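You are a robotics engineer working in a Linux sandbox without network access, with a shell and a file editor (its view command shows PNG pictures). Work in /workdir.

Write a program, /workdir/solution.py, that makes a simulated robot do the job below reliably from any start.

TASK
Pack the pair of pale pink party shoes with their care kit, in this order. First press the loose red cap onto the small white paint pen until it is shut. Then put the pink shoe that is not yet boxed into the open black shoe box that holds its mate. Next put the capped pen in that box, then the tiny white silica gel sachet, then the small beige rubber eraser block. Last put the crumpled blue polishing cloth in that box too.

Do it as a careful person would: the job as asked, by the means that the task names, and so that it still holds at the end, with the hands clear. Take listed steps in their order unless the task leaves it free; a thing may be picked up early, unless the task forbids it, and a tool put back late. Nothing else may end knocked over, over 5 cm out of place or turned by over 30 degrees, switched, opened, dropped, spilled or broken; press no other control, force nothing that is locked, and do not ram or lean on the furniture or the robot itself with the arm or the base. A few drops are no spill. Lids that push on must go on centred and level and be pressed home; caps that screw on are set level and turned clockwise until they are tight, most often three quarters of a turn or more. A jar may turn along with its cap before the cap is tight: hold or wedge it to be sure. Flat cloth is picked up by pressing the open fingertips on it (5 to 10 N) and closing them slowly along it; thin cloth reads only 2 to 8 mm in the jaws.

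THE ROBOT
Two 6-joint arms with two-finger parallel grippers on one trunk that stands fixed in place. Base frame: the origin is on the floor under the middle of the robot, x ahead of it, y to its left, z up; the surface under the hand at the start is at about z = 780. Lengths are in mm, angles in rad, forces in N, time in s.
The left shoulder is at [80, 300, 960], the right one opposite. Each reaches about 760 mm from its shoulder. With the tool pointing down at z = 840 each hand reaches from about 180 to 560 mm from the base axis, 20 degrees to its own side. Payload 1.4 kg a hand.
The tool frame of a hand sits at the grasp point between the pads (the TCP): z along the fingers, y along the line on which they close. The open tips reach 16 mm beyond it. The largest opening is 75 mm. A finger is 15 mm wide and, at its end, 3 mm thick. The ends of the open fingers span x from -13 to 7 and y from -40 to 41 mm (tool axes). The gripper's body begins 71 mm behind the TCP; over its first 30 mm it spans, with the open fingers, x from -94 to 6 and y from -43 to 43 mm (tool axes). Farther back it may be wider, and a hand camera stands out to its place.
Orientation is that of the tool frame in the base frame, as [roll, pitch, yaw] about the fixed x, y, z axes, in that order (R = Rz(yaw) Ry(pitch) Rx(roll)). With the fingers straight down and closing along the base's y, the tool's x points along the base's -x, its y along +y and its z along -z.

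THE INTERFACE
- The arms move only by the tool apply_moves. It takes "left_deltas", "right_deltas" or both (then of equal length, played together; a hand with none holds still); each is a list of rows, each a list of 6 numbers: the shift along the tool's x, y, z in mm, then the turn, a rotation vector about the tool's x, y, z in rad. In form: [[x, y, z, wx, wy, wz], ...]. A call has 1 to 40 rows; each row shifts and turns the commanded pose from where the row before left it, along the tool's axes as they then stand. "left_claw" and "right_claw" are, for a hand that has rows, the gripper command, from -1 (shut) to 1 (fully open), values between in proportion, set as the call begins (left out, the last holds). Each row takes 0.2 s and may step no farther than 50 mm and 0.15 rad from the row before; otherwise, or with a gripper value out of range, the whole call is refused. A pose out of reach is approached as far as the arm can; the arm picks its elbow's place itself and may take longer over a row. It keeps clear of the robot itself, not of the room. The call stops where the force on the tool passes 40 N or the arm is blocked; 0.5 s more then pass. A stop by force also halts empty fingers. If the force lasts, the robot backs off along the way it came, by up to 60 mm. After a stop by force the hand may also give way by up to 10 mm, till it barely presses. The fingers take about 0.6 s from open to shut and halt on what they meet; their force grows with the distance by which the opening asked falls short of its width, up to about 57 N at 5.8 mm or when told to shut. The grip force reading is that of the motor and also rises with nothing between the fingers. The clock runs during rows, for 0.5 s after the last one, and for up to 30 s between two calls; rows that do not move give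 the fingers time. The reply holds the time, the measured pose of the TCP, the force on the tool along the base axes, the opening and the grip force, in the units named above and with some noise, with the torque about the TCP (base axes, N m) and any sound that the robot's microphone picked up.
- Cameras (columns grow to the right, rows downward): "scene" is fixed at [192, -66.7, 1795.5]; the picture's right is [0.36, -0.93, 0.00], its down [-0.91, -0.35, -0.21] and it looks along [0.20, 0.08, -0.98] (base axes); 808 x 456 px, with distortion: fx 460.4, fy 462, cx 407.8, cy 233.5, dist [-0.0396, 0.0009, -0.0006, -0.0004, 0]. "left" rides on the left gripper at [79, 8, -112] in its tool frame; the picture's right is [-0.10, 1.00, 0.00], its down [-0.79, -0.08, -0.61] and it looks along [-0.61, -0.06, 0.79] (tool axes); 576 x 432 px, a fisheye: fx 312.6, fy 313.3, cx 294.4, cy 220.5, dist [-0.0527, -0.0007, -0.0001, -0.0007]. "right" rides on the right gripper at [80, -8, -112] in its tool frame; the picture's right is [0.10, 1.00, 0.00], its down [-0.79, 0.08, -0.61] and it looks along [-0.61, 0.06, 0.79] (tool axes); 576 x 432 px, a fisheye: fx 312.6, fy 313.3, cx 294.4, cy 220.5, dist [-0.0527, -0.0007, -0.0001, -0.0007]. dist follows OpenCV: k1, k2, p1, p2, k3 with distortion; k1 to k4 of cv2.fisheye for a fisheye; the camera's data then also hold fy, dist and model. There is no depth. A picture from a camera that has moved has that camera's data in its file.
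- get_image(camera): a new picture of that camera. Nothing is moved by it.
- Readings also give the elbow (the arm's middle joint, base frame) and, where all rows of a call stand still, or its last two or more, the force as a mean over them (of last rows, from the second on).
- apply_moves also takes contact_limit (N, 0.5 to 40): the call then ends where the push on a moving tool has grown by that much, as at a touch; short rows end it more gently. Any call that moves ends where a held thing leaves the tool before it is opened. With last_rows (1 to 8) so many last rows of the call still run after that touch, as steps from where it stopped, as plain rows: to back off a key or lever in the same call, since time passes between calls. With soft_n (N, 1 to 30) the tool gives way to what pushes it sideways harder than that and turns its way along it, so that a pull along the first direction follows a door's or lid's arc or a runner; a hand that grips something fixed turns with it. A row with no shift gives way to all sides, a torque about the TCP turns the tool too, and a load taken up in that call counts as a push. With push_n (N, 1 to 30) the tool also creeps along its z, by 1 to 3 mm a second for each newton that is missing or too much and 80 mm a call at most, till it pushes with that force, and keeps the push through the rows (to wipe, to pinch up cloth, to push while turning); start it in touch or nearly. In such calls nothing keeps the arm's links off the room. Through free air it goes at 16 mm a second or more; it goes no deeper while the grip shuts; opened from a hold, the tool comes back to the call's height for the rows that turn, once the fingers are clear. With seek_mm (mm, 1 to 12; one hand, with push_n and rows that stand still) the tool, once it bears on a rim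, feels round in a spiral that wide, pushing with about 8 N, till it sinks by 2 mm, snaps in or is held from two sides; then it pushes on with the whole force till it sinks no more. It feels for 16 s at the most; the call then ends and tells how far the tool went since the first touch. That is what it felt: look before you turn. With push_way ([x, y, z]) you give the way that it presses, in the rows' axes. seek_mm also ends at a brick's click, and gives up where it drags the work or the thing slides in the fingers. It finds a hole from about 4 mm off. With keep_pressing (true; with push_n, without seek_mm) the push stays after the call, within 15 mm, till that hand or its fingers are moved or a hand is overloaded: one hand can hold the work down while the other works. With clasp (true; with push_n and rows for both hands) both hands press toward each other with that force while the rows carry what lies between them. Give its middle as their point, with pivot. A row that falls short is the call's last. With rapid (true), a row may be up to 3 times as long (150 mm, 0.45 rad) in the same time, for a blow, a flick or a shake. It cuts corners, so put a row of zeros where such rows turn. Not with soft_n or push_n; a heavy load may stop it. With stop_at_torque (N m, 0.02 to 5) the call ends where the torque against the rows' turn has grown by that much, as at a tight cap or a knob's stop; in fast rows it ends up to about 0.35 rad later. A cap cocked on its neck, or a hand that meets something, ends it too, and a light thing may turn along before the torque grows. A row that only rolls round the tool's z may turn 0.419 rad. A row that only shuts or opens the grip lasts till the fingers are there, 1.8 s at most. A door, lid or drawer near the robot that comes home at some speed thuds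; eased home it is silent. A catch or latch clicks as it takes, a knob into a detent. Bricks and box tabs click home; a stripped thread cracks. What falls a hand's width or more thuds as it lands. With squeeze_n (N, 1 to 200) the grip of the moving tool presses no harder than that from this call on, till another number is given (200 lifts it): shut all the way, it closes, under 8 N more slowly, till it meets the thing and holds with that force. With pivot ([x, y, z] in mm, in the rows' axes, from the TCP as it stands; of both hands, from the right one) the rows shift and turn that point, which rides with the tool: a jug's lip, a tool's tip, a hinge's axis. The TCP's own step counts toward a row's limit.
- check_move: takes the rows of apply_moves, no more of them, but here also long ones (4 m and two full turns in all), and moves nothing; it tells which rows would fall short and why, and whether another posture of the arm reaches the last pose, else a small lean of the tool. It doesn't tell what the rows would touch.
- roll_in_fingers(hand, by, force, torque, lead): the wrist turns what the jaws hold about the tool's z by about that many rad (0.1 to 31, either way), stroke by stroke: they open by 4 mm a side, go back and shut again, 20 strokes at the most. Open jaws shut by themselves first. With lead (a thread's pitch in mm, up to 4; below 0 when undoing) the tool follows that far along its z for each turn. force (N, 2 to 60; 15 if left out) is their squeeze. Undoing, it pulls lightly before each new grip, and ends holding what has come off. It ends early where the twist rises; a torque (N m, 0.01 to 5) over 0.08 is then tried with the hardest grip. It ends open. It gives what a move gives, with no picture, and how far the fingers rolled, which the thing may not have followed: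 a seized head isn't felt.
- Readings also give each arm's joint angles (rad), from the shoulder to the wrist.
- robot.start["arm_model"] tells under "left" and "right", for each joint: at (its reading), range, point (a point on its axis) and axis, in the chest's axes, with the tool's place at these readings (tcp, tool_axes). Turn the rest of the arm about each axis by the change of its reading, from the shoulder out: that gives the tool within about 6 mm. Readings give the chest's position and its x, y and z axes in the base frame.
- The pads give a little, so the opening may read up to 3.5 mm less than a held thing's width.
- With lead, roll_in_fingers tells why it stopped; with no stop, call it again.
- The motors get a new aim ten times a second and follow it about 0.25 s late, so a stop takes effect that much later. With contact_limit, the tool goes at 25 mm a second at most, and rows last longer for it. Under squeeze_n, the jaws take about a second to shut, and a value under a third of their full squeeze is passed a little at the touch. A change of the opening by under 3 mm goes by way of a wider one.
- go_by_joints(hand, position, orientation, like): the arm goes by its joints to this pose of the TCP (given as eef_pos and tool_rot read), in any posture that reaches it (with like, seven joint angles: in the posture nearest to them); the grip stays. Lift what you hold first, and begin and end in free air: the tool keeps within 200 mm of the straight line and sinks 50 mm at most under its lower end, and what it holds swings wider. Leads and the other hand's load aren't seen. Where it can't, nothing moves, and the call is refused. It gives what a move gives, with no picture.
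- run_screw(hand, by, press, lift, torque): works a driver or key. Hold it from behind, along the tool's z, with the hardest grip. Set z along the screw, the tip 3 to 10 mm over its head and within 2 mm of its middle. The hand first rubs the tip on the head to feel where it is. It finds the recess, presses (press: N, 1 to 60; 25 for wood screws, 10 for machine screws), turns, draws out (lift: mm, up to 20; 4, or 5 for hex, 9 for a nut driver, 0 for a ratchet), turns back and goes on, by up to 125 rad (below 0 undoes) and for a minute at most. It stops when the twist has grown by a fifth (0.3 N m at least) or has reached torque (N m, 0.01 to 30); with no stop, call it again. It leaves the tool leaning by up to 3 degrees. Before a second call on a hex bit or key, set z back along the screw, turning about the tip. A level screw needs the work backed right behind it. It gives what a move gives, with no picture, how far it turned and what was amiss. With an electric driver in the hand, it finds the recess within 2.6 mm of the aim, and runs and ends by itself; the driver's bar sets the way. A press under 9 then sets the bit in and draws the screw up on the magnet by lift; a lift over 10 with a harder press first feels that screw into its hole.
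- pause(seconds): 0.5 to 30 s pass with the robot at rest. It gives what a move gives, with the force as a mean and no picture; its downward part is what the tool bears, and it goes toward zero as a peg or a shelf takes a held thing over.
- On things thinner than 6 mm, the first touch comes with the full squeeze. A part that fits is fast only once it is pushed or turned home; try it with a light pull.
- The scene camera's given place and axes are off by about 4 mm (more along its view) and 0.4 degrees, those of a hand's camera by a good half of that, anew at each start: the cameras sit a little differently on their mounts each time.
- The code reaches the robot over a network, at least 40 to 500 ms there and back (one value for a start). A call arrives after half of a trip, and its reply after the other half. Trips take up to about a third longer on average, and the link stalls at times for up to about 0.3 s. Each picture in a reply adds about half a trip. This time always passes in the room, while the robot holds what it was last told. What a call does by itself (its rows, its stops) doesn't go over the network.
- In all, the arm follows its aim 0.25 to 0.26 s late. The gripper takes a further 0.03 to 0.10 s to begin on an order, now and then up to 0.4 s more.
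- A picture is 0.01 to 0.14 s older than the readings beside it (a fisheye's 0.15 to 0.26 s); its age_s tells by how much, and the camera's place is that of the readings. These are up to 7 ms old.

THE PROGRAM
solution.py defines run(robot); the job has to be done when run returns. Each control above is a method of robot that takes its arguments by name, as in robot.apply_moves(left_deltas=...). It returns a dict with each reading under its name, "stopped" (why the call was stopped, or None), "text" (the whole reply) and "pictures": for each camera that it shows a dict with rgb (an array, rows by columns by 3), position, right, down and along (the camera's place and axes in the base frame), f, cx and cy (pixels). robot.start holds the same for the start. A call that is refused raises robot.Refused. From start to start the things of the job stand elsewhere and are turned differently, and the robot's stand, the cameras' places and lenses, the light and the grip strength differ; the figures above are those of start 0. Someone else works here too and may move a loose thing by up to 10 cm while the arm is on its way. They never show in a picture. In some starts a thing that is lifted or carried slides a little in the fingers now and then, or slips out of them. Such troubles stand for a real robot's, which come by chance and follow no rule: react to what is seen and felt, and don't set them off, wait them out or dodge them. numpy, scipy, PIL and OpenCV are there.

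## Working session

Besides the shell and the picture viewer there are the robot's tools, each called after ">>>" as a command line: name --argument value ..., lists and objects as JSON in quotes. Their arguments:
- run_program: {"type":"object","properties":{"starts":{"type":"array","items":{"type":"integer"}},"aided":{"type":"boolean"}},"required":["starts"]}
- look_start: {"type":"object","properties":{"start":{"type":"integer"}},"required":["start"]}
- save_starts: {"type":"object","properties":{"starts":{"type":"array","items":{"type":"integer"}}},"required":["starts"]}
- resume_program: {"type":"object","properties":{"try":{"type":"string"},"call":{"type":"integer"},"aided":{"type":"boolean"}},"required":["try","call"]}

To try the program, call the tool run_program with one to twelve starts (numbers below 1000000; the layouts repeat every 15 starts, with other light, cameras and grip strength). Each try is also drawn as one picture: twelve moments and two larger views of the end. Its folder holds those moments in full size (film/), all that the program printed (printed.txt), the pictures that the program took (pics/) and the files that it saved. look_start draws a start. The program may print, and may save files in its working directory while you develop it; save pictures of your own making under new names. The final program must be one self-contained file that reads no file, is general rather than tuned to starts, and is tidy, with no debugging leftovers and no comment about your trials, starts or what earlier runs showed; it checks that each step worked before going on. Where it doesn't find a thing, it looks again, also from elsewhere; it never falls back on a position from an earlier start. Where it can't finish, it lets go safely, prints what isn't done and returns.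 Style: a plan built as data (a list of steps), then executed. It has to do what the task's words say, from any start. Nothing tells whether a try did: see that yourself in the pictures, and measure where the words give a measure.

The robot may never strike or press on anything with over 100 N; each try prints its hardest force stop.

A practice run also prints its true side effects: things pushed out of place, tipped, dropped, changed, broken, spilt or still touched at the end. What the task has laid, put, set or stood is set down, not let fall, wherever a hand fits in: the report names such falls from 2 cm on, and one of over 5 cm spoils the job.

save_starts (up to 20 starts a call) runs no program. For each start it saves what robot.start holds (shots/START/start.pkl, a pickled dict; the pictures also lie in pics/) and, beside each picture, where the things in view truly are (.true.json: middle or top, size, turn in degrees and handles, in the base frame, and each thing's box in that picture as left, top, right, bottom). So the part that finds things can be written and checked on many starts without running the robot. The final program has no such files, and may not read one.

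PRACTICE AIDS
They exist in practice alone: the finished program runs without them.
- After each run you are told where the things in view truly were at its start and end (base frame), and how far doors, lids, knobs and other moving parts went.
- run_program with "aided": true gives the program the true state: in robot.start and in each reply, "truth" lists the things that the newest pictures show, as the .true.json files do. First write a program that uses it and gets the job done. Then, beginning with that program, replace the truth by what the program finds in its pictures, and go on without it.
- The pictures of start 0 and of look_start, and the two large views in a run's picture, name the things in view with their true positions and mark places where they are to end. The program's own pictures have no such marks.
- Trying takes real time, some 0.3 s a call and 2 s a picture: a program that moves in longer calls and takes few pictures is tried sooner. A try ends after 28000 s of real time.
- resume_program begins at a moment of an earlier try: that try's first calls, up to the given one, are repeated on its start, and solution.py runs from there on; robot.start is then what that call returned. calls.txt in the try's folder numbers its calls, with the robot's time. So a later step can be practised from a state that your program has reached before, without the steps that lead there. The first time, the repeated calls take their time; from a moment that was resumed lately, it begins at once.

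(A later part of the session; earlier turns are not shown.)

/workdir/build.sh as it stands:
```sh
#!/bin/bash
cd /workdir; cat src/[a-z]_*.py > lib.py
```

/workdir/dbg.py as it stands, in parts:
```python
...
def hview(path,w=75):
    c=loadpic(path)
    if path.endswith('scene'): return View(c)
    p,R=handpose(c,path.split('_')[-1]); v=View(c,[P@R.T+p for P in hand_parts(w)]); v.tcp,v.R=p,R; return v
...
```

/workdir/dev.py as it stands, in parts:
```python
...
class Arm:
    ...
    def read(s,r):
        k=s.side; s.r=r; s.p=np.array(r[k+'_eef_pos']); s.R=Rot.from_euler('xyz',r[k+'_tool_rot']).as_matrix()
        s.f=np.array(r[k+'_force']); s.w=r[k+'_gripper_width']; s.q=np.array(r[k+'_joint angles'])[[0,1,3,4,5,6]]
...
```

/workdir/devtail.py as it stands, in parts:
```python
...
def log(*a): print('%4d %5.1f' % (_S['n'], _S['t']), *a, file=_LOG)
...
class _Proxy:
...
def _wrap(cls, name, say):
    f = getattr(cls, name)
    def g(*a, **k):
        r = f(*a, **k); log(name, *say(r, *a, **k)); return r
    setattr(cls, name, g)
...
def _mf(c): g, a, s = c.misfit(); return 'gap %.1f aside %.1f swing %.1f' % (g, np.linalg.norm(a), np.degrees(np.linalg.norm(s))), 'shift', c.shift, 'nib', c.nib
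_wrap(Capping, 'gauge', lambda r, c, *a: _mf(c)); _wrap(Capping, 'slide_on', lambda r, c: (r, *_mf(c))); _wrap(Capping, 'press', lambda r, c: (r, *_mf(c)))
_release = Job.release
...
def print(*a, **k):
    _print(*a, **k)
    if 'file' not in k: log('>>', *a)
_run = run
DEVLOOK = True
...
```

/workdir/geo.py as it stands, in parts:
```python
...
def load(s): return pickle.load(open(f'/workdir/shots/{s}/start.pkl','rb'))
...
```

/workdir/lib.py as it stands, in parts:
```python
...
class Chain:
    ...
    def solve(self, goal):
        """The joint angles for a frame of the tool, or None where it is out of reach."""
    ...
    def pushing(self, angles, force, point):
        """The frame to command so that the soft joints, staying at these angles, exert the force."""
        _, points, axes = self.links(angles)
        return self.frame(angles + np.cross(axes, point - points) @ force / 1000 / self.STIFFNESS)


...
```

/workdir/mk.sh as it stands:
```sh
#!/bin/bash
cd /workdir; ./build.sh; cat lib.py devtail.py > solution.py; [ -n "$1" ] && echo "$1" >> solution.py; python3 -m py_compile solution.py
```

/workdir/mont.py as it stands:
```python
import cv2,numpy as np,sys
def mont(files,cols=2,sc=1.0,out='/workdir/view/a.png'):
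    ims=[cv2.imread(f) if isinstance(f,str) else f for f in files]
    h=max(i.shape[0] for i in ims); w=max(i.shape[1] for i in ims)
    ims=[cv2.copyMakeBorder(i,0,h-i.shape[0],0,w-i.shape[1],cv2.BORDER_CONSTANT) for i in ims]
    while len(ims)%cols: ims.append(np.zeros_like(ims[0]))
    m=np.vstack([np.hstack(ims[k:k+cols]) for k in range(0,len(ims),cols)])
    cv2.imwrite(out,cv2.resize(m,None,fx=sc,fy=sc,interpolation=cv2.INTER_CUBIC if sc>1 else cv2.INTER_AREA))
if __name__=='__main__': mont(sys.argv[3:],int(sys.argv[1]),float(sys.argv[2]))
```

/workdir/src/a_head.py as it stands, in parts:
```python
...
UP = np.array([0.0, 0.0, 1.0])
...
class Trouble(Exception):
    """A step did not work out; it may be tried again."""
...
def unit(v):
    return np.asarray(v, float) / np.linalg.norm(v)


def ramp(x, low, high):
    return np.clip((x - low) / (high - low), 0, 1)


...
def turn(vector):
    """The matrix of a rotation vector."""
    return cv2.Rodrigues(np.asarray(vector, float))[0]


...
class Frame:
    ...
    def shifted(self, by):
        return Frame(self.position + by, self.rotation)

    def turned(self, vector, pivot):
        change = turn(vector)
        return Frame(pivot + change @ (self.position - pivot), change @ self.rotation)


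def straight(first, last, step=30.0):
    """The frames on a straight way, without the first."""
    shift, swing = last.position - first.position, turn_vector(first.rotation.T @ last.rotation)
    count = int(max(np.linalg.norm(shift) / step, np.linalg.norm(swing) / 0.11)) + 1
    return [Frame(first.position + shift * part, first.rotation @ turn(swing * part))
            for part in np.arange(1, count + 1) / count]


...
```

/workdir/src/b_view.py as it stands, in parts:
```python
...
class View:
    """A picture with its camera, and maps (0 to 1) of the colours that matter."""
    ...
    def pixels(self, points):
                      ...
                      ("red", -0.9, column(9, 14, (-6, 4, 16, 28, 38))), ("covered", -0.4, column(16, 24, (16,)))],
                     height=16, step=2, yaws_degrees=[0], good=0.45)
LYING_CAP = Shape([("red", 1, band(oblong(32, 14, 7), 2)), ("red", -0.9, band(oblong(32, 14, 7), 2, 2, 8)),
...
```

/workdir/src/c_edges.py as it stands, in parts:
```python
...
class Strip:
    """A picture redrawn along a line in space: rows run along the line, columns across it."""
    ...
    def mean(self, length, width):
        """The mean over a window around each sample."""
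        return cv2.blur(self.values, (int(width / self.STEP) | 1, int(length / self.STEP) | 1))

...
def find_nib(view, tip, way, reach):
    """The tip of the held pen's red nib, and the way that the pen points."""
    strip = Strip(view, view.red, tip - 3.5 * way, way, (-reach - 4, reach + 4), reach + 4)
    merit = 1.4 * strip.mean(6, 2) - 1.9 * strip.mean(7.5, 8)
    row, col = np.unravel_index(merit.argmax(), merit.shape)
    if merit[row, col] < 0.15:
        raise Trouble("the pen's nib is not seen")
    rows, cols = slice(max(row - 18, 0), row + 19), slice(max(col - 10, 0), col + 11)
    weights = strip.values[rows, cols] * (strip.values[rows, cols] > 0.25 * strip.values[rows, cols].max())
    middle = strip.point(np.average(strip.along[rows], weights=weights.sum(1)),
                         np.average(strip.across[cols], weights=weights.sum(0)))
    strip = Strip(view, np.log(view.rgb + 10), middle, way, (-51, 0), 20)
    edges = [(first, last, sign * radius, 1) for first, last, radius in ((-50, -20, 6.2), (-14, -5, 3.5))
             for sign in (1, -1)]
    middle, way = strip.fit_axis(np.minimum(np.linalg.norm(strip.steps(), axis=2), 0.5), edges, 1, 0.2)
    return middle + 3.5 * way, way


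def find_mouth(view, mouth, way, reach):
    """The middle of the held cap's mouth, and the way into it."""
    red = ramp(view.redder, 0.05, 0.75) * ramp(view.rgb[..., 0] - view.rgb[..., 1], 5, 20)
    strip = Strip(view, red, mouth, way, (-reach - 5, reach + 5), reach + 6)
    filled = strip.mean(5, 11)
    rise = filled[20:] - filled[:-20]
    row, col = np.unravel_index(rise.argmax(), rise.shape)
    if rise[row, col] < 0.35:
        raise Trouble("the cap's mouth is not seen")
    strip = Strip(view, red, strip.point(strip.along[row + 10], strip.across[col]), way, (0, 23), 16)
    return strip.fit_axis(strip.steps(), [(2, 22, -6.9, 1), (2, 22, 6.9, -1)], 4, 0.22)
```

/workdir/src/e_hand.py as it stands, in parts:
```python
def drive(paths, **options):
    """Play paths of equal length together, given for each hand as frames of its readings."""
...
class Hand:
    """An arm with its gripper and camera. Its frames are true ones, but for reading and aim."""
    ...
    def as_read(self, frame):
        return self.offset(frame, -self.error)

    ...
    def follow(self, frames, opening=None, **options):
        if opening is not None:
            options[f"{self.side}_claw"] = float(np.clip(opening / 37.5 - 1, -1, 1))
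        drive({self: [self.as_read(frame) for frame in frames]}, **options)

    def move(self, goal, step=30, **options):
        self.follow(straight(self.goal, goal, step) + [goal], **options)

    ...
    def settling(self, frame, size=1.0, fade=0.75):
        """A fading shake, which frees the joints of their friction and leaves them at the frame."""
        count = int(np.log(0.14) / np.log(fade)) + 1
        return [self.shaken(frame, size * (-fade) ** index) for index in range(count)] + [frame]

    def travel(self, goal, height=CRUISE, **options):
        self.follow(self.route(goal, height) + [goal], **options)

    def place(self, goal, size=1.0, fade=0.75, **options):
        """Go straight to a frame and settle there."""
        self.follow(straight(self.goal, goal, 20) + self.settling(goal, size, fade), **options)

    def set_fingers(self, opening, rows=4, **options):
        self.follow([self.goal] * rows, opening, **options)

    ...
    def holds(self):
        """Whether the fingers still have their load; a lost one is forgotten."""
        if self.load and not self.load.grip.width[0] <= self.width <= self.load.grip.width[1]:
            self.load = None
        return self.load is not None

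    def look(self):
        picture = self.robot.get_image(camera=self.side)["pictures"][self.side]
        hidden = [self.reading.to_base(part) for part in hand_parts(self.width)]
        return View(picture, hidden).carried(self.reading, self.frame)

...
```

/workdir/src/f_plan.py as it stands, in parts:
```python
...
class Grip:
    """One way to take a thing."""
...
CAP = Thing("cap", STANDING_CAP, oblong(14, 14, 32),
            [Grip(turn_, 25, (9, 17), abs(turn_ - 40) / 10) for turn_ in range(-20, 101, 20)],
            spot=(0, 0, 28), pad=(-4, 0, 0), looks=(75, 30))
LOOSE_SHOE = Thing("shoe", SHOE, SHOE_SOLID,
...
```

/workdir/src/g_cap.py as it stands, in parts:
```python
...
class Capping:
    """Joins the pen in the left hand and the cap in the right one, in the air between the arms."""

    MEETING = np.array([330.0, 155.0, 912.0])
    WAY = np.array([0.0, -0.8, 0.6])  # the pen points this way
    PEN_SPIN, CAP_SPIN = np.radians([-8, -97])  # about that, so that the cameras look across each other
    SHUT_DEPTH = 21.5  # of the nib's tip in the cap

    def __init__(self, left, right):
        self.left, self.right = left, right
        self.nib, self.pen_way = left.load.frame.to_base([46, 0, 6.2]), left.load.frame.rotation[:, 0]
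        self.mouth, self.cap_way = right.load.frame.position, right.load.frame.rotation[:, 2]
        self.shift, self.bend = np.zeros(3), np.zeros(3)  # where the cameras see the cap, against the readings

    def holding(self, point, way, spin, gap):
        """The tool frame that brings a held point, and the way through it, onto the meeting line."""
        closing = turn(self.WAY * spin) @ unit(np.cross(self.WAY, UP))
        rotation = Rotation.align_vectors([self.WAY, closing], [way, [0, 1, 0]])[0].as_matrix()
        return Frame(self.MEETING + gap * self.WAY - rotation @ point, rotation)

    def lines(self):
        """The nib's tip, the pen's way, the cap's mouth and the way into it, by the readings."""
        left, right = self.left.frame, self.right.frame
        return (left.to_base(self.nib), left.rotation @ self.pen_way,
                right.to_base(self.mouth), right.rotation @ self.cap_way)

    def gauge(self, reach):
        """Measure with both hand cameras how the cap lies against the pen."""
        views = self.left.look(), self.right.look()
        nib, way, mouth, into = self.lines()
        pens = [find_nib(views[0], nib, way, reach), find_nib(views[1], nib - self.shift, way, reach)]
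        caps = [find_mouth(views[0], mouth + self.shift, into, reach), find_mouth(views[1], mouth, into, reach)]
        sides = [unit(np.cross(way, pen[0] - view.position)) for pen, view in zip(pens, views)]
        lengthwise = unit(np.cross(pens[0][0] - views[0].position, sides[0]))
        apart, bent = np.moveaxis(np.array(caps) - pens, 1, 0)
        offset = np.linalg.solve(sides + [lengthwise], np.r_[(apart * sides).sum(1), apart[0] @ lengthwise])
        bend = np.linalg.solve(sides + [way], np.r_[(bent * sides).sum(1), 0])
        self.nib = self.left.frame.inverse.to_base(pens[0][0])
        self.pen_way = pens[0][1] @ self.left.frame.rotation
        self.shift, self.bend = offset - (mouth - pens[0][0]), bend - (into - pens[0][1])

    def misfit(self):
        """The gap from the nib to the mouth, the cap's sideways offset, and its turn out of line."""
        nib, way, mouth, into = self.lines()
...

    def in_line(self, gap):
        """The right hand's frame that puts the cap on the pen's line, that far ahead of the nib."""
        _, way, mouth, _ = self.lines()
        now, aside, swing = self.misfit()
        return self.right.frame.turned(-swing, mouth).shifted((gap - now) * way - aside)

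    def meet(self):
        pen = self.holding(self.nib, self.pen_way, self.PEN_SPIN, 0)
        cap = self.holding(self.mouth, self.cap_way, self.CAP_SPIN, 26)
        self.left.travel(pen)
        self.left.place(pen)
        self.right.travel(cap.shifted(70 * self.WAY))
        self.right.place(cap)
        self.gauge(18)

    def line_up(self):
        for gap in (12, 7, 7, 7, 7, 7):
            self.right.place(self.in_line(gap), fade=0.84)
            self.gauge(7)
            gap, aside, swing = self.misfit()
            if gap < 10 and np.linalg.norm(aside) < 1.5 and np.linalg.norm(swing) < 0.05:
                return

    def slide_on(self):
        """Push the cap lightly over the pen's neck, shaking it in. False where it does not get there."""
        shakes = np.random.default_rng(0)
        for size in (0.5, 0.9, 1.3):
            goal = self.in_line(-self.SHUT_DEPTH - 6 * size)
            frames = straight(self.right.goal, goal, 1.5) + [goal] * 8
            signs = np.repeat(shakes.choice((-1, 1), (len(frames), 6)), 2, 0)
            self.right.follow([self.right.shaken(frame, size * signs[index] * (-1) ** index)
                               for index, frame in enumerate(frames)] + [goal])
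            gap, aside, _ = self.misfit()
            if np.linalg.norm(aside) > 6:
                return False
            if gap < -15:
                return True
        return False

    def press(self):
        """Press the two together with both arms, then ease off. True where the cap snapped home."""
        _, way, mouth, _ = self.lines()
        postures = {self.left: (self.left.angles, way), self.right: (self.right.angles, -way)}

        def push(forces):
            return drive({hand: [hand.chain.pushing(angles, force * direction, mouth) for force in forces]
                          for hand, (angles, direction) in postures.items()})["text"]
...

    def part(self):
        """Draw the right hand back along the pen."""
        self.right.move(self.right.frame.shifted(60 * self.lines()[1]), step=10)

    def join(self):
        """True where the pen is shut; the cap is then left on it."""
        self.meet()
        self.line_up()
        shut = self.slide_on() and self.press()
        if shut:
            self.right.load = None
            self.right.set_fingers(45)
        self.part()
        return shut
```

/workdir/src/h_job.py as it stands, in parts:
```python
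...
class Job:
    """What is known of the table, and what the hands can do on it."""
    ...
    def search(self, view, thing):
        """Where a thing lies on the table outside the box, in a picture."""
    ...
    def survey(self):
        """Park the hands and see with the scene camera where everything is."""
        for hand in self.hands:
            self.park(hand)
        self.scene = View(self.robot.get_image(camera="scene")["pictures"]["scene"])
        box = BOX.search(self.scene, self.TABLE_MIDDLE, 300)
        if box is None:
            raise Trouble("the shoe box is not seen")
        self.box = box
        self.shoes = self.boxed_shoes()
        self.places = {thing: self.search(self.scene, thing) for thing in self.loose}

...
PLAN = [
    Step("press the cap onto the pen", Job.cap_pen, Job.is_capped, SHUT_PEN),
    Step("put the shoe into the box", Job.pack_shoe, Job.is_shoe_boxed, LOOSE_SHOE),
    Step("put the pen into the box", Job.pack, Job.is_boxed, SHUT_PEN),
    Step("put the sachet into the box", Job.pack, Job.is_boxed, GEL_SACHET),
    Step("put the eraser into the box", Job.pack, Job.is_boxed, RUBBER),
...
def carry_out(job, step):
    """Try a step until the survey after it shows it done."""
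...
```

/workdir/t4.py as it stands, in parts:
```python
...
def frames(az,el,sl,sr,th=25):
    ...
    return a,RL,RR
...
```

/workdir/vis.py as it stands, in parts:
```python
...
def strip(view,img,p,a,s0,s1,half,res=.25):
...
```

```bash
cd /workdir; cat runs/009_start1/solution.py | cut -c1-220 | tail -30; sed -n 90,150p runs/015_start1/log.txt | cut -c1-200 | grep -v "place\|survey"; grep -o "dq \[[^]]*\]" -h runs/01[1234]*/printed.txt | head -60 | tr '\n' ' '
```

```text
import sys; sys.path.insert(0,'/workdir')
from dev import *; from vis import *
def run(robot):
    L=Arm(robot,'left'); R=Arm(robot,'right')
    a=Rz(245)@Ry(-36)@[1,0,0]
    R0=R.R; p0=R.p
    R.move(p0+25*L.R[:,2]+5*a,rotm(L.R[:,1]*np.radians(-35))@R0); pic(robot,'left'); R.move(p0,R0); R.jitter(J6)
    ax=np.array([np.sin(np.radians(25)),0,np.cos(np.radians(25))])
    st=dict(nib=np.array([45,0,10.]),cap_axis=ax,mouth=np.array([-3,0,0])+ax*25,shift=np.zeros(3))
    for g in(14,10,6,3,3):
        off,w,aL=gauge(robot,L,R,st)
        m=R.p+R.R@st['mouth']; Rn=rotm(-w)@R.R
        R.move(m-off+g*aL-Rn@st['mouth'],Rn); R.jitter(np.array(J6)*.8); R.say()
    off,w,aL=gauge(robot,L,R,st)
    for i in range(5):
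        r=R.move(R.cp-8*aL,step=2); R.say('in'); L.read(r); L.say('   '); print([l for l in r['text'].split('\n') if not l.startswith(('left','right','chest'))]); tell(robot)
  84 157.5 gauge gap 5.8 aside 2.6 swing 0.8 shift [-9.5 -9.7  2.9] nib [49.3 -1.2  9.2]
  85 161.2       T cap [336 137 926 170  53] 
  87 161.2 gauge gap 7.0 aside 1.6 swing 1.0 shift [ -8.9 -10.2   2.9] nib [49.3 -1.3  9.2]
  90 164.8 gauge gap 6.0 aside 2.0 swing 0.5 shift [ -9.  -10.1   3.1] nib [49.3 -1.3  9.2]
  91 171.9       T pen [337 201 878  23  55] 
  91 171.9       T cap [340 157 911 169  53] 
  92 176.1       T pen [342 209 872  23  58] 
  92 176.1       T cap [344 164 902 168  56] 
  92 176.1 >> press the cap onto the pen: a move was refused: row 8 steps farther than a row can; nothing moved
  93 177.6       T pen [337 200 882  25  54] 
  93 177.6       T cap [339 158 917 167  53] 
  93 177.6 move r [338.  158.2 920.5] lag [  1.  -11.4 -24.5] [-3.3  2.1 -1.2] w 12.8
  95 183.3       T pen [338 197 884  25  53] 
  95 183.3       T cap [ 288 -402  998  148   24] 
  96 184.9       T pen [334 195 934  25  53] 
  96 184.9 move l [329.9 201.4 939.4] lag [-1.2  1.7 -5.6] [0.2 0.9 0.3] w 11.2
  98 189.6       T pen [284 399 994 -66  89] 
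 100 196.0       T pen [339 196 889  25  53] 
 101 198.4       T pen [335 193 885  25  53] 
 102 203.0       T cap [328  58 983 169  51] 
 103 206.0       T cap [325 115 942 169  51] 
 105 206.0 gauge gap 32.5 aside 11.3 swing 4.1 shift [-11.   -7.4   1.7] nib [49.5 -0.9  9.2]
 106 209.8       T cap [337 131 929 169  55] 
 108 209.8 gauge gap 13.9 aside 1.9 swing 3.4 shift [-10.4 -10.4   3. ] nib [49.6 -1.   9.2]
 109 213.4       T cap [338 139 927 171  54] 
 111 213.4 gauge gap 6.0 aside 1.6 swing 0.9 shift [-10.4  -9.    3.7] nib [49.2 -1.   9.2]
 112 217.0       T cap [337 137 922 171  54] 
 114 217.0 gauge gap 4.2 aside 4.2 swing 1.1 shift [-10.7  -9.4   2.9] nib [49.5 -0.7  9.2]
 115 220.7       T cap [338 138 925 170  53] 
 117 220.7 gauge gap 5.1 aside 2.0 swing 0.2 shift [-9.  -9.9  2.9] nib [49.5 -1.   9.2]
 118 224.3       T cap [335 138 924 170  53] 
 120 224.3 gauge gap 4.8 aside 2.8 swing 0.4 shift [-10.8  -8.9   2.2] nib [49.3 -0.5  9.2]
 123 228.0 gauge gap 6.3 aside 1.0 swing 2.4 shift [-10.8  -8.7   3.2] nib [49.4 -0.5  9.2]
 124 235.0       T pen [339 205 875  23  56] 
 124 235.0       T cap [345 156 913 168  55] 
 124 235.0 slide_on False gap -3.8 aside 7.5 swing 3.4 shift [-10.8  -8.7   3.2] nib [49.4 -0.5  9.2]
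 125 237.2       T pen [339 199 881  25  54] 
 125 237.2       T cap [342 112 944 168  55] 
 125 237.2 move r [344.2 109.4 945.1] lag [ 2.1  3.4 -2.7] [ 0.3 -0.2 -0.1] w 12.8
 125 237.2 >> press the cap onto the pen: the cap did not go on
 126 238.2 move r [344.2 109.3 945.1] lag [ 2.1  3.3 -2.7] [ 0.2 -0.3 -0.1] w 12.8
 128 243.7       T cap [ 287 -404  997  148   24] 
 129 245.3       T pen [334 196 935  24  53] 
 129 245.3 move l [329.5 202.2 940.3] lag [-1.6  2.5 -4.7] [ 0.8  0.7 -0.1] w 11.2
 131 250.0       T pen [285 399 995 -66  89] 
 133 256.4       T pen [338 196 888  24  53] 
 134 258.8       T pen [334 193 884  24  53] 
 135 263.4       T cap [328  56 982 169  51] 
dq [ 1.  8. -8.  3.  2. -2.] dq [ -1.  -1. -16.  12.   3.  12.] dq [  3. -10.  -9.   5.   8.   6.] dq [ 2.  2.  2.  1. -1.  3.] dq [-2. -1. -0.  2. -2. -0.] dq [ 0. -1. -2. -0. -6.  5.] dq [-2. 17. 18. -4. -6.  3.] dq [ -0.  22. -17.  15.   0.  -1.] dq [ -0.  33. -14.  15.   0.   1.] dq [ 2. 31. -9. 14.  2.  1.] dq [ 2.  9.  3. -2. -5.  1.] dq [  2.  -3. -23.  35.  -5.   3.] dq [  2. -15. -32.  47.  -3.   1.] dq [  4. -20. -27.  59.  -5.   1.] dq [ 4. 19. -4. -1.  6.  4.] dq [  4.  20. -14.   3.   8.   3.] dq [-0. -2.  2.  3.  1.  0.] dq [-1. -2.  4.  0. -3. -2.] dq [-1. -2.  2.  7.  8. -4.] dq [-0. 17. 15. -0.  8. -6.] dq [-0.  7.  2.  6.  2. -3.] dq [  6.  -6. -11.  43. -11.  -1.] dq [  9. -25.  -6.  40. -14.  -1.] dq [  9. -30. -10.  38. -14.  -5.] dq [  9. -29. -11.  25. -11.  -8.] dq [  7. -34. -21.  40. -12. -12.] dq [  2.  -6. -14.  31.  -2. -12.] dq [ 4. 18.  3. -2.  2.  4.] dq [ 5. 13.  9.  5.  3.  6.] 
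```

```bash
cd /workdir; ls runs/009_start1/pics | grep png | tr '\n' ' '; python3 -c "
import cv2,glob
from mont import mont
f=sorted(glob.glob('runs/009_start1/pics/*_left.png'))
ims=[cv2.resize(cv2.imread(x)[0:170,200:370],None,fx=3,fy=3,interpolation=cv2.INTER_CUBIC) for x in f[:3]+f[-3:]]
mont(ims,3)"; head -30 runs/009_start1/printed.txt | cut -c1-200
```

```text
059_scene.png 061_left.png 065_left.png 066_right.png 069_left.png 070_right.png 074_left.png 075_right.png 078_left.png 079_right.png 083_left.png 084_right.png 087_left.png 088_right.png 091_left.png 092_right.png 094_left.png 095_right.png 097_left.png 098_right.png 101_left.png 102_right.png 104_left.png 105_right.png scores [ 0.82 22.53  0.83 16.03  0.86 21.14  0.55 42.21] gap 13.7 dL -1.64 dR -1.79 angL 2.2 angR 0.3
 right t 77.8 p [396.1 139.9 967.6] err [-0.84  0.06 -2.57] rot [-0.07  0.16  0.07] dq [ 1.  4.  4. -5. -2.  1.] f [-0.5  1.3 -0.2] w 12.8 57.2
scores [ 0.82 22.31  0.82 15.48  0.87 21.98  0.48 41.52] gap 13.3 dL -1.37 dR -0.23 angL 0.7 angR -3.3
 right t 81.5 p [395.7 144.2 966.5] err [-2.02  0.79 -0.64] rot [0.12 0.   0.34] dq [ 4.  0.  5. -6. -3.  1.] f [-2.1 -2.8 -0.1] w 12.8 56.9
scores [ 0.82 22.54  0.88 16.07  0.84 22.21  0.5  41.03] gap 9.0 dL -1.92 dR -2.74 angL -1.0 angR 4.2
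 right t 85.1 p [397.4 147.8 964.8] err [-1.51  2.06 -0.59] rot [0.31 0.08 0.06] dq [ 4.  4. -0. -5.  2.  5.] f [-0.8 -0.4  1.4] w 12.8 57.2
scores [ 0.81 22.44  0.82 16.75  0.76 21.88  0.52 39.9 ] gap 6.0 dL -2.13 dR 1.07 angL -0.3 angR -0.1
 right t 88.8 p [398.4 148.3 960.9] err [-2.5  -0.47 -2.01] rot [-0.14  0.19  0.17] dq [ 2. -2.  8. -3. -2.  2.] f [-0.7 -1.4  0.1] w 12.8 56.7
scores [ 0.82 22.49  0.76 15.19  0.77 22.54  0.19 42.23] gap 2.9 dL -4.03 dR -1.33 angL 1.4 angR -0.7
 right t 92.5 p [400.5 150.2 964.5] err [-0.64  1.26  1.28] rot [ 0.36 -0.31  0.28] dq [  1.  -1.   3. -12.  -4.  -2.] f [ 0.3 -0.3  1.6] w 12.8 57.0
scores [ 0.83 22.49  0.76 16.33  0.75 22.89  0.53 40.22] gap 3.2 dL 1.00 dR 1.19 angL -0.7 angR -0.5
in right t 94.6 p [401.6 153.1 958.9] err [-2.22 -1.7   0.42] rot [ 0.09 -0.12  0.4 ] dq [ -0. -10.  14.  -7.  -5.  -2.] f [-3.  -4.   0.8] w 12.8 57.2
    left t 94.6 p [422.4 209.5 928.8] err [-0.1  0.1  0.5] rot [ 0.08 -0.09 -0.02] dq [-0. -3. -0.  1.  2. -1.] f [ 1.4  1.1 -1. ] w 11.2 56.9
['t: 94.6']
  truth {'name': 'paint pen', 'centre': [420.0, 201.0, 926.0], 'size': [12.0, 12.0, 91.0], 'yaw': -67.0, 'tilt': 54, 'foot_top_z': [892.0, 959.0]} {'name': 'pen cap', 'centre': [398.0, 158.0, 960.0], 
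  dist 59.06775770248944
in right t 96.5 p [404.2 157.6 955.3] err [-2.29 -3.07  1.56] rot [ 0.01 -0.06  0.45] dq [ -1. -15.  17.  -3.  -8.  -3.] f [-4.  -5.5  0.6] w 12.8 56.6
    left t 96.5 p [422.8 210.1 928.1] err [ 0.3  0.7 -0.2] rot [ 0.36 -0.17  0.06] dq [-0. -3. -0. -1.  7. -1.] f [ 2.5  0.2 -1.2] w 11.2 57.1
['t: 96.5']
  truth {'name': 'paint pen', 'centre': [421.0, 202.0, 925.0], 'size': [12.0, 12.0, 91.0], 'yaw': -66.0, 'tilt': 54, 'foot_top_z': [891.0, 959.0]} {'name': 'pen cap', 'centre': [401.0, 162.0, 956.0], 
  dist 54.415071441651165
in right t 98.5 p [407.5 162.8 952.4] err [-1.67 -3.73  3.4 ] rot [ 0.09 -0.12  0.28] dq [ -4. -21.  18.  -2.  -8.  -4.] f [-3.5 -4.8  2. ] w 12.8 57.1
    left t 98.5 p [425.4 213.9 925.6] err [ 2.9  4.5 -2.7] rot [ 1.44 -0.71  0.49] dq [ -5.  -3.  -0. -13.  25.  -1.] f [ 1.7  1.5 -1.7] w 11.2 56.9
['t: 98.5']
  truth {'name': 'paint pen', 'centre': [424.0, 207.0, 922.0], 'size': [12.0, 12.0, 91.0], 'yaw': -65.0, 'tilt': 55, 'foot_top_z': [889.0, 955.0]} {'name': 'pen cap', 'centre': [405.0, 167.0, 953.0], 
  dist 54.055527006958314
in right t 100.5 p [410.5 170.9 947.3] err [-1.34 -1.49  3.04] rot [ 0.2 -0.2  0.5] dq [ -3. -11.  11.  -6. -11.  -5.] f [-2.2 -3.4  0.6] w 12.8 57.1
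    left t 100.5 p [425.1 213.7 925.7] err [ 2.6  4.3 -2.6] rot [ 1.36 -0.62  0.57] dq [ -5.  -3.  -0. -11.  23.  -1.] f [ 0.9  1.1 -1.6] w 11.2 56.4
['t: 100.5']
  truth {'name': 'paint pen', 'centre': [423.0, 207.0, 922.0], 'size': [12.0, 12.0, 91.0], 'yaw': -65.0, 'tilt': 55, 'foot_top_z': [889.0, 956.0]} {'name': 'pen cap', 'centre': [408.0, 175.0, 948.0], 
```

View /workdir/view/a.png

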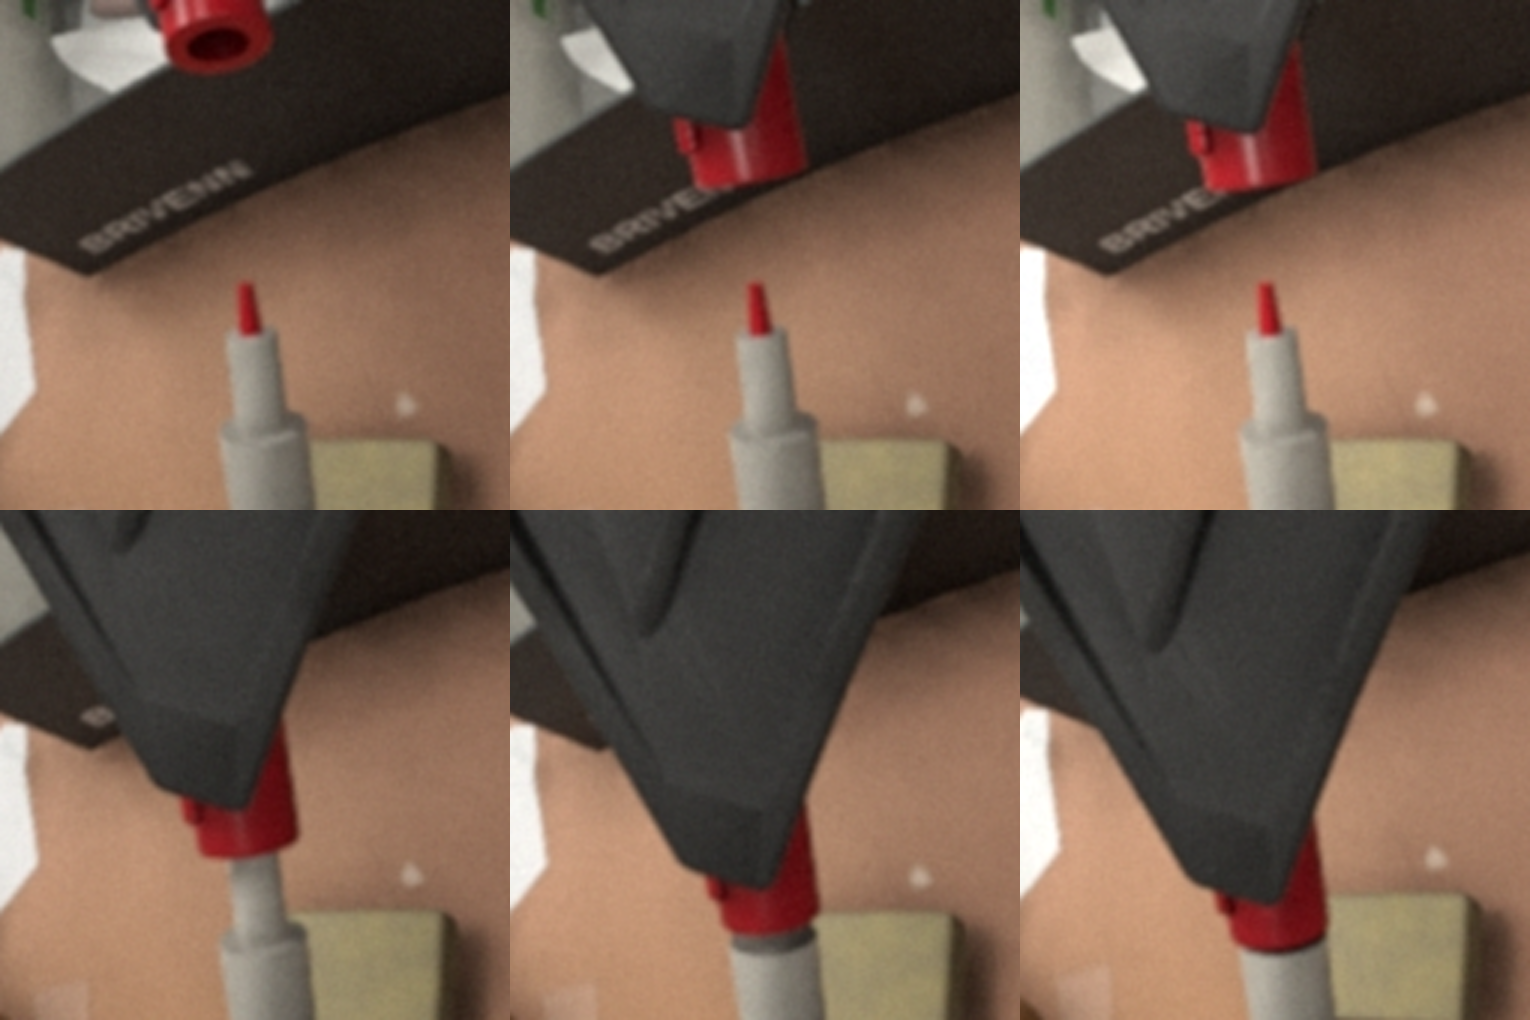

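```bash
cd /workdir; head -24 runs/015_start1/calls.txt | cut -c1-200; sed -n 36,44p runs/015_start1/calls.txt | cut -c1-160; ls runs/015_start1; nproc; free -g | head -2
```

```text
1 1.4 s apply_moves
2 2.8 s apply_moves
3 4.5 s apply_moves
4 5.3 s go_by_joints
5 7.9 s apply_moves
6 9.4 s apply_moves
7 10.3 s go_by_joints
8 12.8 s apply_moves
9 12.9 s get_image
10 17.9 s apply_moves
11 17.9 s get_image
12 24.0 s apply_moves
13 26.4 s apply_moves
14 26.5 s get_image
15 29.3 s apply_moves
16 29.4 s get_image
17 32.0 s apply_moves
18 34.3 s apply_moves
19 35.2 s apply_moves
20 36.8 s apply_moves
21 40.4 s apply_moves
22 44.5 s apply_moves
23 44.6 s get_image
24 46.7 s apply_moves
36 76.2 s apply_moves
37 79.1 s apply_moves
38 79.2 s get_image
39 79.3 s get_image
40 83.0 s apply_moves
41 83.1 s get_image
42 83.2 s get_image
43 86.7 s apply_moves
44 86.8 s get_image
calls.txt
film
film.png
log.txt
pics
printed.txt
solution.py
2
               total        used        free      shared  buff/cache   available
Mem:               3           0           3           0           0           3
```

```bash
cd /workdir; df -h . | tail -1; python3 - <<'EOF'
import re
def sub(f,a,b,c=1):
    s=open(f).read(); assert a in s,(f,a); open(f,'w').write(s.replace(a,b,c))
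sub('src/f_plan.py','''[Grip(turn_, 25, (9, 17), abs(turn_ - 40) / 10) for turn_ in range(-20, 101, 20)],
            spot=(0, 0, 28), pad=(-4, 0, 0), looks=(75, 30))''','''[Grip(turn_, 25, (9, 17), abs(turn_ - 80) / 10) for turn_ in range(-20, 101, 20)],
            spot=(0, 0, 26.5), pad=(-2, 0, 8), looks=(70, 26))''')
sub('src/b_view.py','height=16, step=2, yaws_degrees=[0], good=0.45)','height=16, step=2, yaws_degrees=[0], good=0.6)')
sub('src/e_hand.py','''        drive({self: [self.as_read(frame) for frame in frames]}, **options)''','''        frames = [self.aim] + [self.as_read(frame) for frame in frames]
        drive({self: [row for pair in zip(frames, frames[1:]) for row in straight(*pair, 49)]}, **options)''')
sub('src/a_head.py','np.linalg.norm(swing) / 0.11)','np.linalg.norm(swing) / 0.12)')
sub('src/c_edges.py','''    merit = 1.4 * strip.mean(6, 2) - 1.9 * strip.mean(7.5, 8)
    row, col''','''    neck = Strip(view, view.grey, tip - 3.5 * way, way, (-reach - 16, reach - 8), reach + 4)
    merit = (1.4 * strip.mean(6, 2) - 1.9 * strip.mean(7.5, 8)) * ramp(neck.mean(8, 3), 0.1, 0.5)
    row, col''')
sub('src/c_edges.py','''    """The middle of the held cap's mouth, and the way into it."""''','''    """The middle of the held cap's mouth and the way into it, or None where too little of the cap is seen."""''')
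sub('src/c_edges.py','''    strip = Strip(view, red, mouth, way, (-reach - 5, reach + 5), reach + 6)
    filled = strip.mean(5, 11)
    rise = filled[20:] - filled[:-20]
    row, col = np.unravel_index(rise.argmax(), rise.shape)
    if rise[row, col] < 0.35:
        raise Trouble("the cap's mouth is not seen")
''','''    strip = Strip(view, red, mouth, way, (-reach - 5, reach + 13), reach + 6)
    filled = strip.mean(5, 11)
    rise = (filled[20:-32] - filled[:-52]) * ramp(filled[52:], 0.05, 0.25)
    row, col = np.unravel_index(rise.argmax(), rise.shape)
    if rise[row, col] < 0.35:
        return None
''')
s=open('src/g_cap.py').read()
a=s.index('    def gauge(self, reach):'); b=s.index('        sides = [unit(')
s=s[:a]+'''    def gauge(self, reach):
        """Measure with both hand cameras how the cap lies against the pen. False where it is out of view."""
        views = self.left.look(), self.right.look()
        nib, way, mouth, into = self.lines()
        pens = [find_nib(views[0], nib, way, 10), find_nib(views[1], nib - self.shift, way, reach)]
        caps = [find_mouth(views[0], mouth + self.shift, into, reach), find_mouth(views[1], mouth, into, 12)]
        if caps[1] is None:
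            raise Trouble("the cap is not seen in the fingers")
        if caps[0] is None:
            return False
'''+s[b:]
s=s.replace('''bend - (into - pens[0][1])
''','''bend - (into - pens[0][1])
        return True
''')
a=s.index('    def in_line(self, gap):'); b=s.index('    def part(self):')
s=s[:a]+'''    def meet(self):
        """Bring the cap ever nearer to the pen, till the left camera sees it too."""
        pen = self.holding(self.nib, self.pen_way, self.PEN_SPIN, 0)
        self.left.travel(pen)
        self.left.place(pen)
        self.right.travel(self.holding(self.mouth, self.cap_way, self.CAP_SPIN, 90))
        for gap in (32, 19, 6, -7):
            self.right.move(self.holding(self.mouth, self.cap_way, self.CAP_SPIN, gap), step=10)
            if self.gauge(34):
                return
        raise Trouble("the left camera does not see the cap")

    def mended(self, gap):
        """The right hand's goal, changed by what the cap lacks to stand in line that far ahead of the nib."""
        _, way, mouth, _ = self.lines()
        now, aside, swing = self.misfit()
        return self.right.goal.turned(-swing, mouth).shifted((gap - now) * way - aside)

    def line_up(self, goal):
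        """Creep up till the cap arrives in line, each time by the same way so that the joints trail alike."""
        for _ in range(6):
            back = goal.shifted(13 * self.lines()[1])
            self.right.follow(straight(self.right.goal, back, 10) + self.right.settling(back)
                              + straight(back, goal, 3.5) + [goal])
            if not self.gauge(9):
                raise Trouble("the left camera does not see the cap")
            gap, aside, swing = self.misfit()
            if gap < 8 and np.linalg.norm(aside) < 1.3 and np.linalg.norm(swing) < 0.06:
                break
            goal = self.mended(4.5)

    def bear(self, postures, forces):
        """Let the arms, from these postures, bear against each other; the forces are those on the cap."""
        mouth = self.lines()[2]
        return drive({hand: [hand.chain.pushing(angles, hand.sign * force, mouth) for force in forces]
                      for hand, angles in postures.items()})

    def slide_on(self):
        """Put the cap over the nib and rub it to and fro till the pen's neck slips in. False where it does not."""
        way = self.lines()[1]
        self.right.move(self.right.goal.shifted(-(self.misfit()[0] + 9) * way), step=2.5)
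        postures = {hand: hand.chain.solve(hand.aim) for hand in (self.left, self.right)}
        push, side = self.PUSH * way, unit(np.cross(way, UP))
        self.bear(postures, [push / 2, push])
        for _ in range(self.ROUNDS):
            gap, aside, _ = self.misfit()
            if np.linalg.norm(aside) > 6.5:
                break
            if gap < -16:
                return True
            ends = [push]
            for _ in range(4):
                side = turn(way * (np.pi + self.chance.uniform(-0.9, 0.9))) @ side
                ends.append(push + self.RUB * side)
            self.bear(postures, np.vstack([np.linspace(*pair, 4)[1:] for pair in zip(ends, ends[1:] + [push])]))
        self.bear(postures, [push / 2, 0 * push])
        return False

    def press(self):
        """Press the two together with both arms, then ease off. True where the cap snapped home."""
        way, postures = self.lines()[1], {hand: hand.angles for hand in (self.left, self.right)}
        force, snapped = 3, False
        for harder in (16, 26):
            heard = self.bear(postures, np.outer(np.r_[np.arange(force, harder, 1.5), [harder] * 3], way))["text"]
            force, snapped = harder, "snap" in heard or "click" in heard
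            if snapped:
                break
        self.bear(postures, np.outer(np.r_[np.arange(force, 0, -3), 0, 0], way))
        return snapped

'''+s[b:]
a=s.index('    def join(self):')
s=s[:a]+'''    def join(self):
        """True where the pen is shut; the cap is then left on it."""
        try:
            self.meet()
            goal = self.mended(6)
            for _ in range(4):
                self.line_up(goal)
                goal = self.right.goal
                if self.slide_on() and self.press():
                    self.right.load = None
                    self.right.set_fingers(45)
                    return True
            return False
        finally:
            self.part()
'''
s=s.replace('''    SHUT_DEPTH = 21.5  # of the nib's tip in the cap
''','''    PUSH, RUB, ROUNDS = 3.0, 4.0, 7
''')
s=s.replace('''against the readings
''','''against the readings
        self.chance = np.random.default_rng(0)
''')
open('src/g_cap.py','w').write(s)
sub('src/h_job.py','''        self.places = {thing: self.search(self.scene, thing) for thing in self.loose}''','''        held = [hand.load.thing for hand in self.hands if hand.holds()]
        self.places = {thing: self.search(self.scene, thing) for thing in self.loose if thing not in held}''')
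s=open('devtail.py').read()
a=s.index('_run = run')
s=s[:a].replace("_wrap(Capping, 'gauge', lambda r, c, *a: _mf(c))","_wrap(Capping, 'gauge', lambda r, c, *a: (r, *_mf(c))); _wrap(Capping, 'bear', lambda r, c, *a: _mf(c)[:1])")+'''import pickle
_vinit = View.__init__
def _vi(s, picture, hidden=()): _vinit(s, picture, hidden); s._raw = picture
View.__init__ = _vi
def _named(): return {k: v for k, v in globals().items() if isinstance(v, (Thing, Shape))} | {'FD': Hand.FIRST_DOUBT}
def _save(job):
    ids = {id(v): k for k, v in _named().items()}
    class P(pickle.Pickler):
        def persistent_id(s, o):
            if isinstance(o, _Proxy): return 'robot'
            if isinstance(o, View): return ('view', o._raw)
            if isinstance(o, (Job, Hand, Chain, Frame, Pose, Load, Grip)): return ('obj', type(o).__name__, id(o), None if id(o) in seen else seen.add(id(o)) or vars(o))
            return ids.get(id(o))
    seen = set(); job.left.readings.pop('pictures', None)
    with open('ck%03d.pkl' % _S['n'], 'wb') as f: P(f).dump(job)
def _load(path, robot):
    objs = {}
    class U(pickle.Unpickler):
        def persistent_load(s, p):
            if p == 'robot': return robot
            if isinstance(p, str): return _named()[p]
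            if p[0] == 'view': return View(p[1])
            o = objs.setdefault(p[2], object.__new__(globals()[p[1]]))
            if p[3] is not None: vars(o).update(p[3])
            return o
    return U(open(path, 'rb')).load()
for _name in ('survey', 'pick'):
    def _ck(f):
        def g(j, *a): f(j, *a); _save(j)
        return g
    setattr(Job, _name, _ck(getattr(Job, _name)))
_run = run
DEVLOOK, STEPS, RESUME, EXPERIMENT = True, None, None, None
def run(robot):
    try:
        if STEPS is None and EXPERIMENT is None: return _run(_Proxy(robot))
        robot = _Proxy(robot)
        if RESUME: _S['n'] = RESUME[1]
        job = _load('/workdir/runs/%s/ck%03d.pkl' % RESUME, robot) if RESUME else Job(robot)
        if EXPERIMENT: EXPERIMENT(job)
        for i in STEPS or []: print('Done:' if carry_out(job, PLAN[i]) else 'FAILED:', PLAN[i].words)
    except Exception:
        import traceback; log(traceback.format_exc()); raise
'''
open('devtail.py','w').write(s)
EOF
cat > tg2.py <<'EOF'
from dbg import *
import glob
for run,pairs in (('015_start1',[(50,51),(54,55),(57,58),(61,62),(92,93)]),('015_start0',[(71,72)])):
  for a,b in pairs:
    vl,vr=hview(f'runs/{run}/pics/{a:03d}_left',11),hview(f'runs/{run}/pics/{b:03d}_right',12.8)
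    nib=vl.tcp+vl.R@[46,0,10]; way=vl.R[:,0]; into=-vr.R@[np.sin(.436),0,np.cos(.436)]; mouth=vr.tcp+vr.R@[-4,0,0]-28*into
    try:
        p=[find_nib(vl,nib,way,10),find_nib(vr,nib,way,34)]; c=[find_mouth(vl,mouth,into,34),find_mouth(vr,mouth,into,12)]
        print(run,a,[None if x is None else v.pixels(x[0]).round() for x,v in zip(p+c,(vl,vr,vl,vr))])
    except Trouble as e: print(e)
EOF
./build.sh; python3 tg2.py; cat t8.py | head -30
```

```text
/dev/vda        252G  1.9G   80G   3% /
015_start1 50 [array([280.,  92.]), array([308., 128.]), None, array([296., 159.])]
015_start1 54 [array([281.,  92.]), array([298., 145.]), array([277.,  60.]), array([296., 159.])]
015_start1 57 [array([282.,  92.]), array([300., 161.]), array([282.,  79.]), array([296., 159.])]
015_start1 61 [array([282.,  92.]), array([301., 157.]), array([278.,  79.]), array([296., 159.])]
015_start1 92 [array([280.,  92.]), array([307., 129.]), None, array([296., 159.])]
015_start0 71 [array([282.,  99.]), array([321., 125.]), None, array([291., 166.])]
from dbg import *; from geo import load,truth; import time
res={}
for s in range(0,60,2):
    v=View(load(s)['pictures']['scene']); box=BOX.search(v,np.array([430,-30.]),160)
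    near=lambda P:(np.hypot(P[...,0]-60,abs(P[...,1])-300)<620)&(P[...,0]>230)&~(abs(box.from_base(P)[...,:2])<BOX_INNER+10).all(-1)
    for k,sh in dict(pen=PEN,capped=CAPPED_PEN,cap=STANDING_CAP,lying=LYING_CAP,sachet=SACHET,eraser=ERASER,shoe=SHOE).items():
        sh.good=-9; t=time.time(); p=sh.search(v,np.array([450,0.]),400,near); t=time.time()-t
        q=sh.search(v,np.array([450,0.]),400,lambda P:near(P)&(np.linalg.norm(P[...,:2]-p.xy,axis=-1)>(130 if k=='shoe' else 70)))
        res.setdefault(k,[]).append([s,p.score,p.x,p.y,q.score,q.x,q.y,t])
for k,r in res.items():
    r=np.array(r); print(k,'t',r[:,-1].mean().round(2),'best',r[r[:,1].argmin(),:4],r[r[:,1].argmax(),:4],'range',r[:,2:4].min(0),r[:,2:4].max(0),'\n   second',r[np.argsort(-r[:,4])[:4]][:,[0,4,5,6]].tolist())
```

```bash
cd /workdir; ./mk.sh "STEPS=[0]; TRIES=2"
```

```text
(no output)
```

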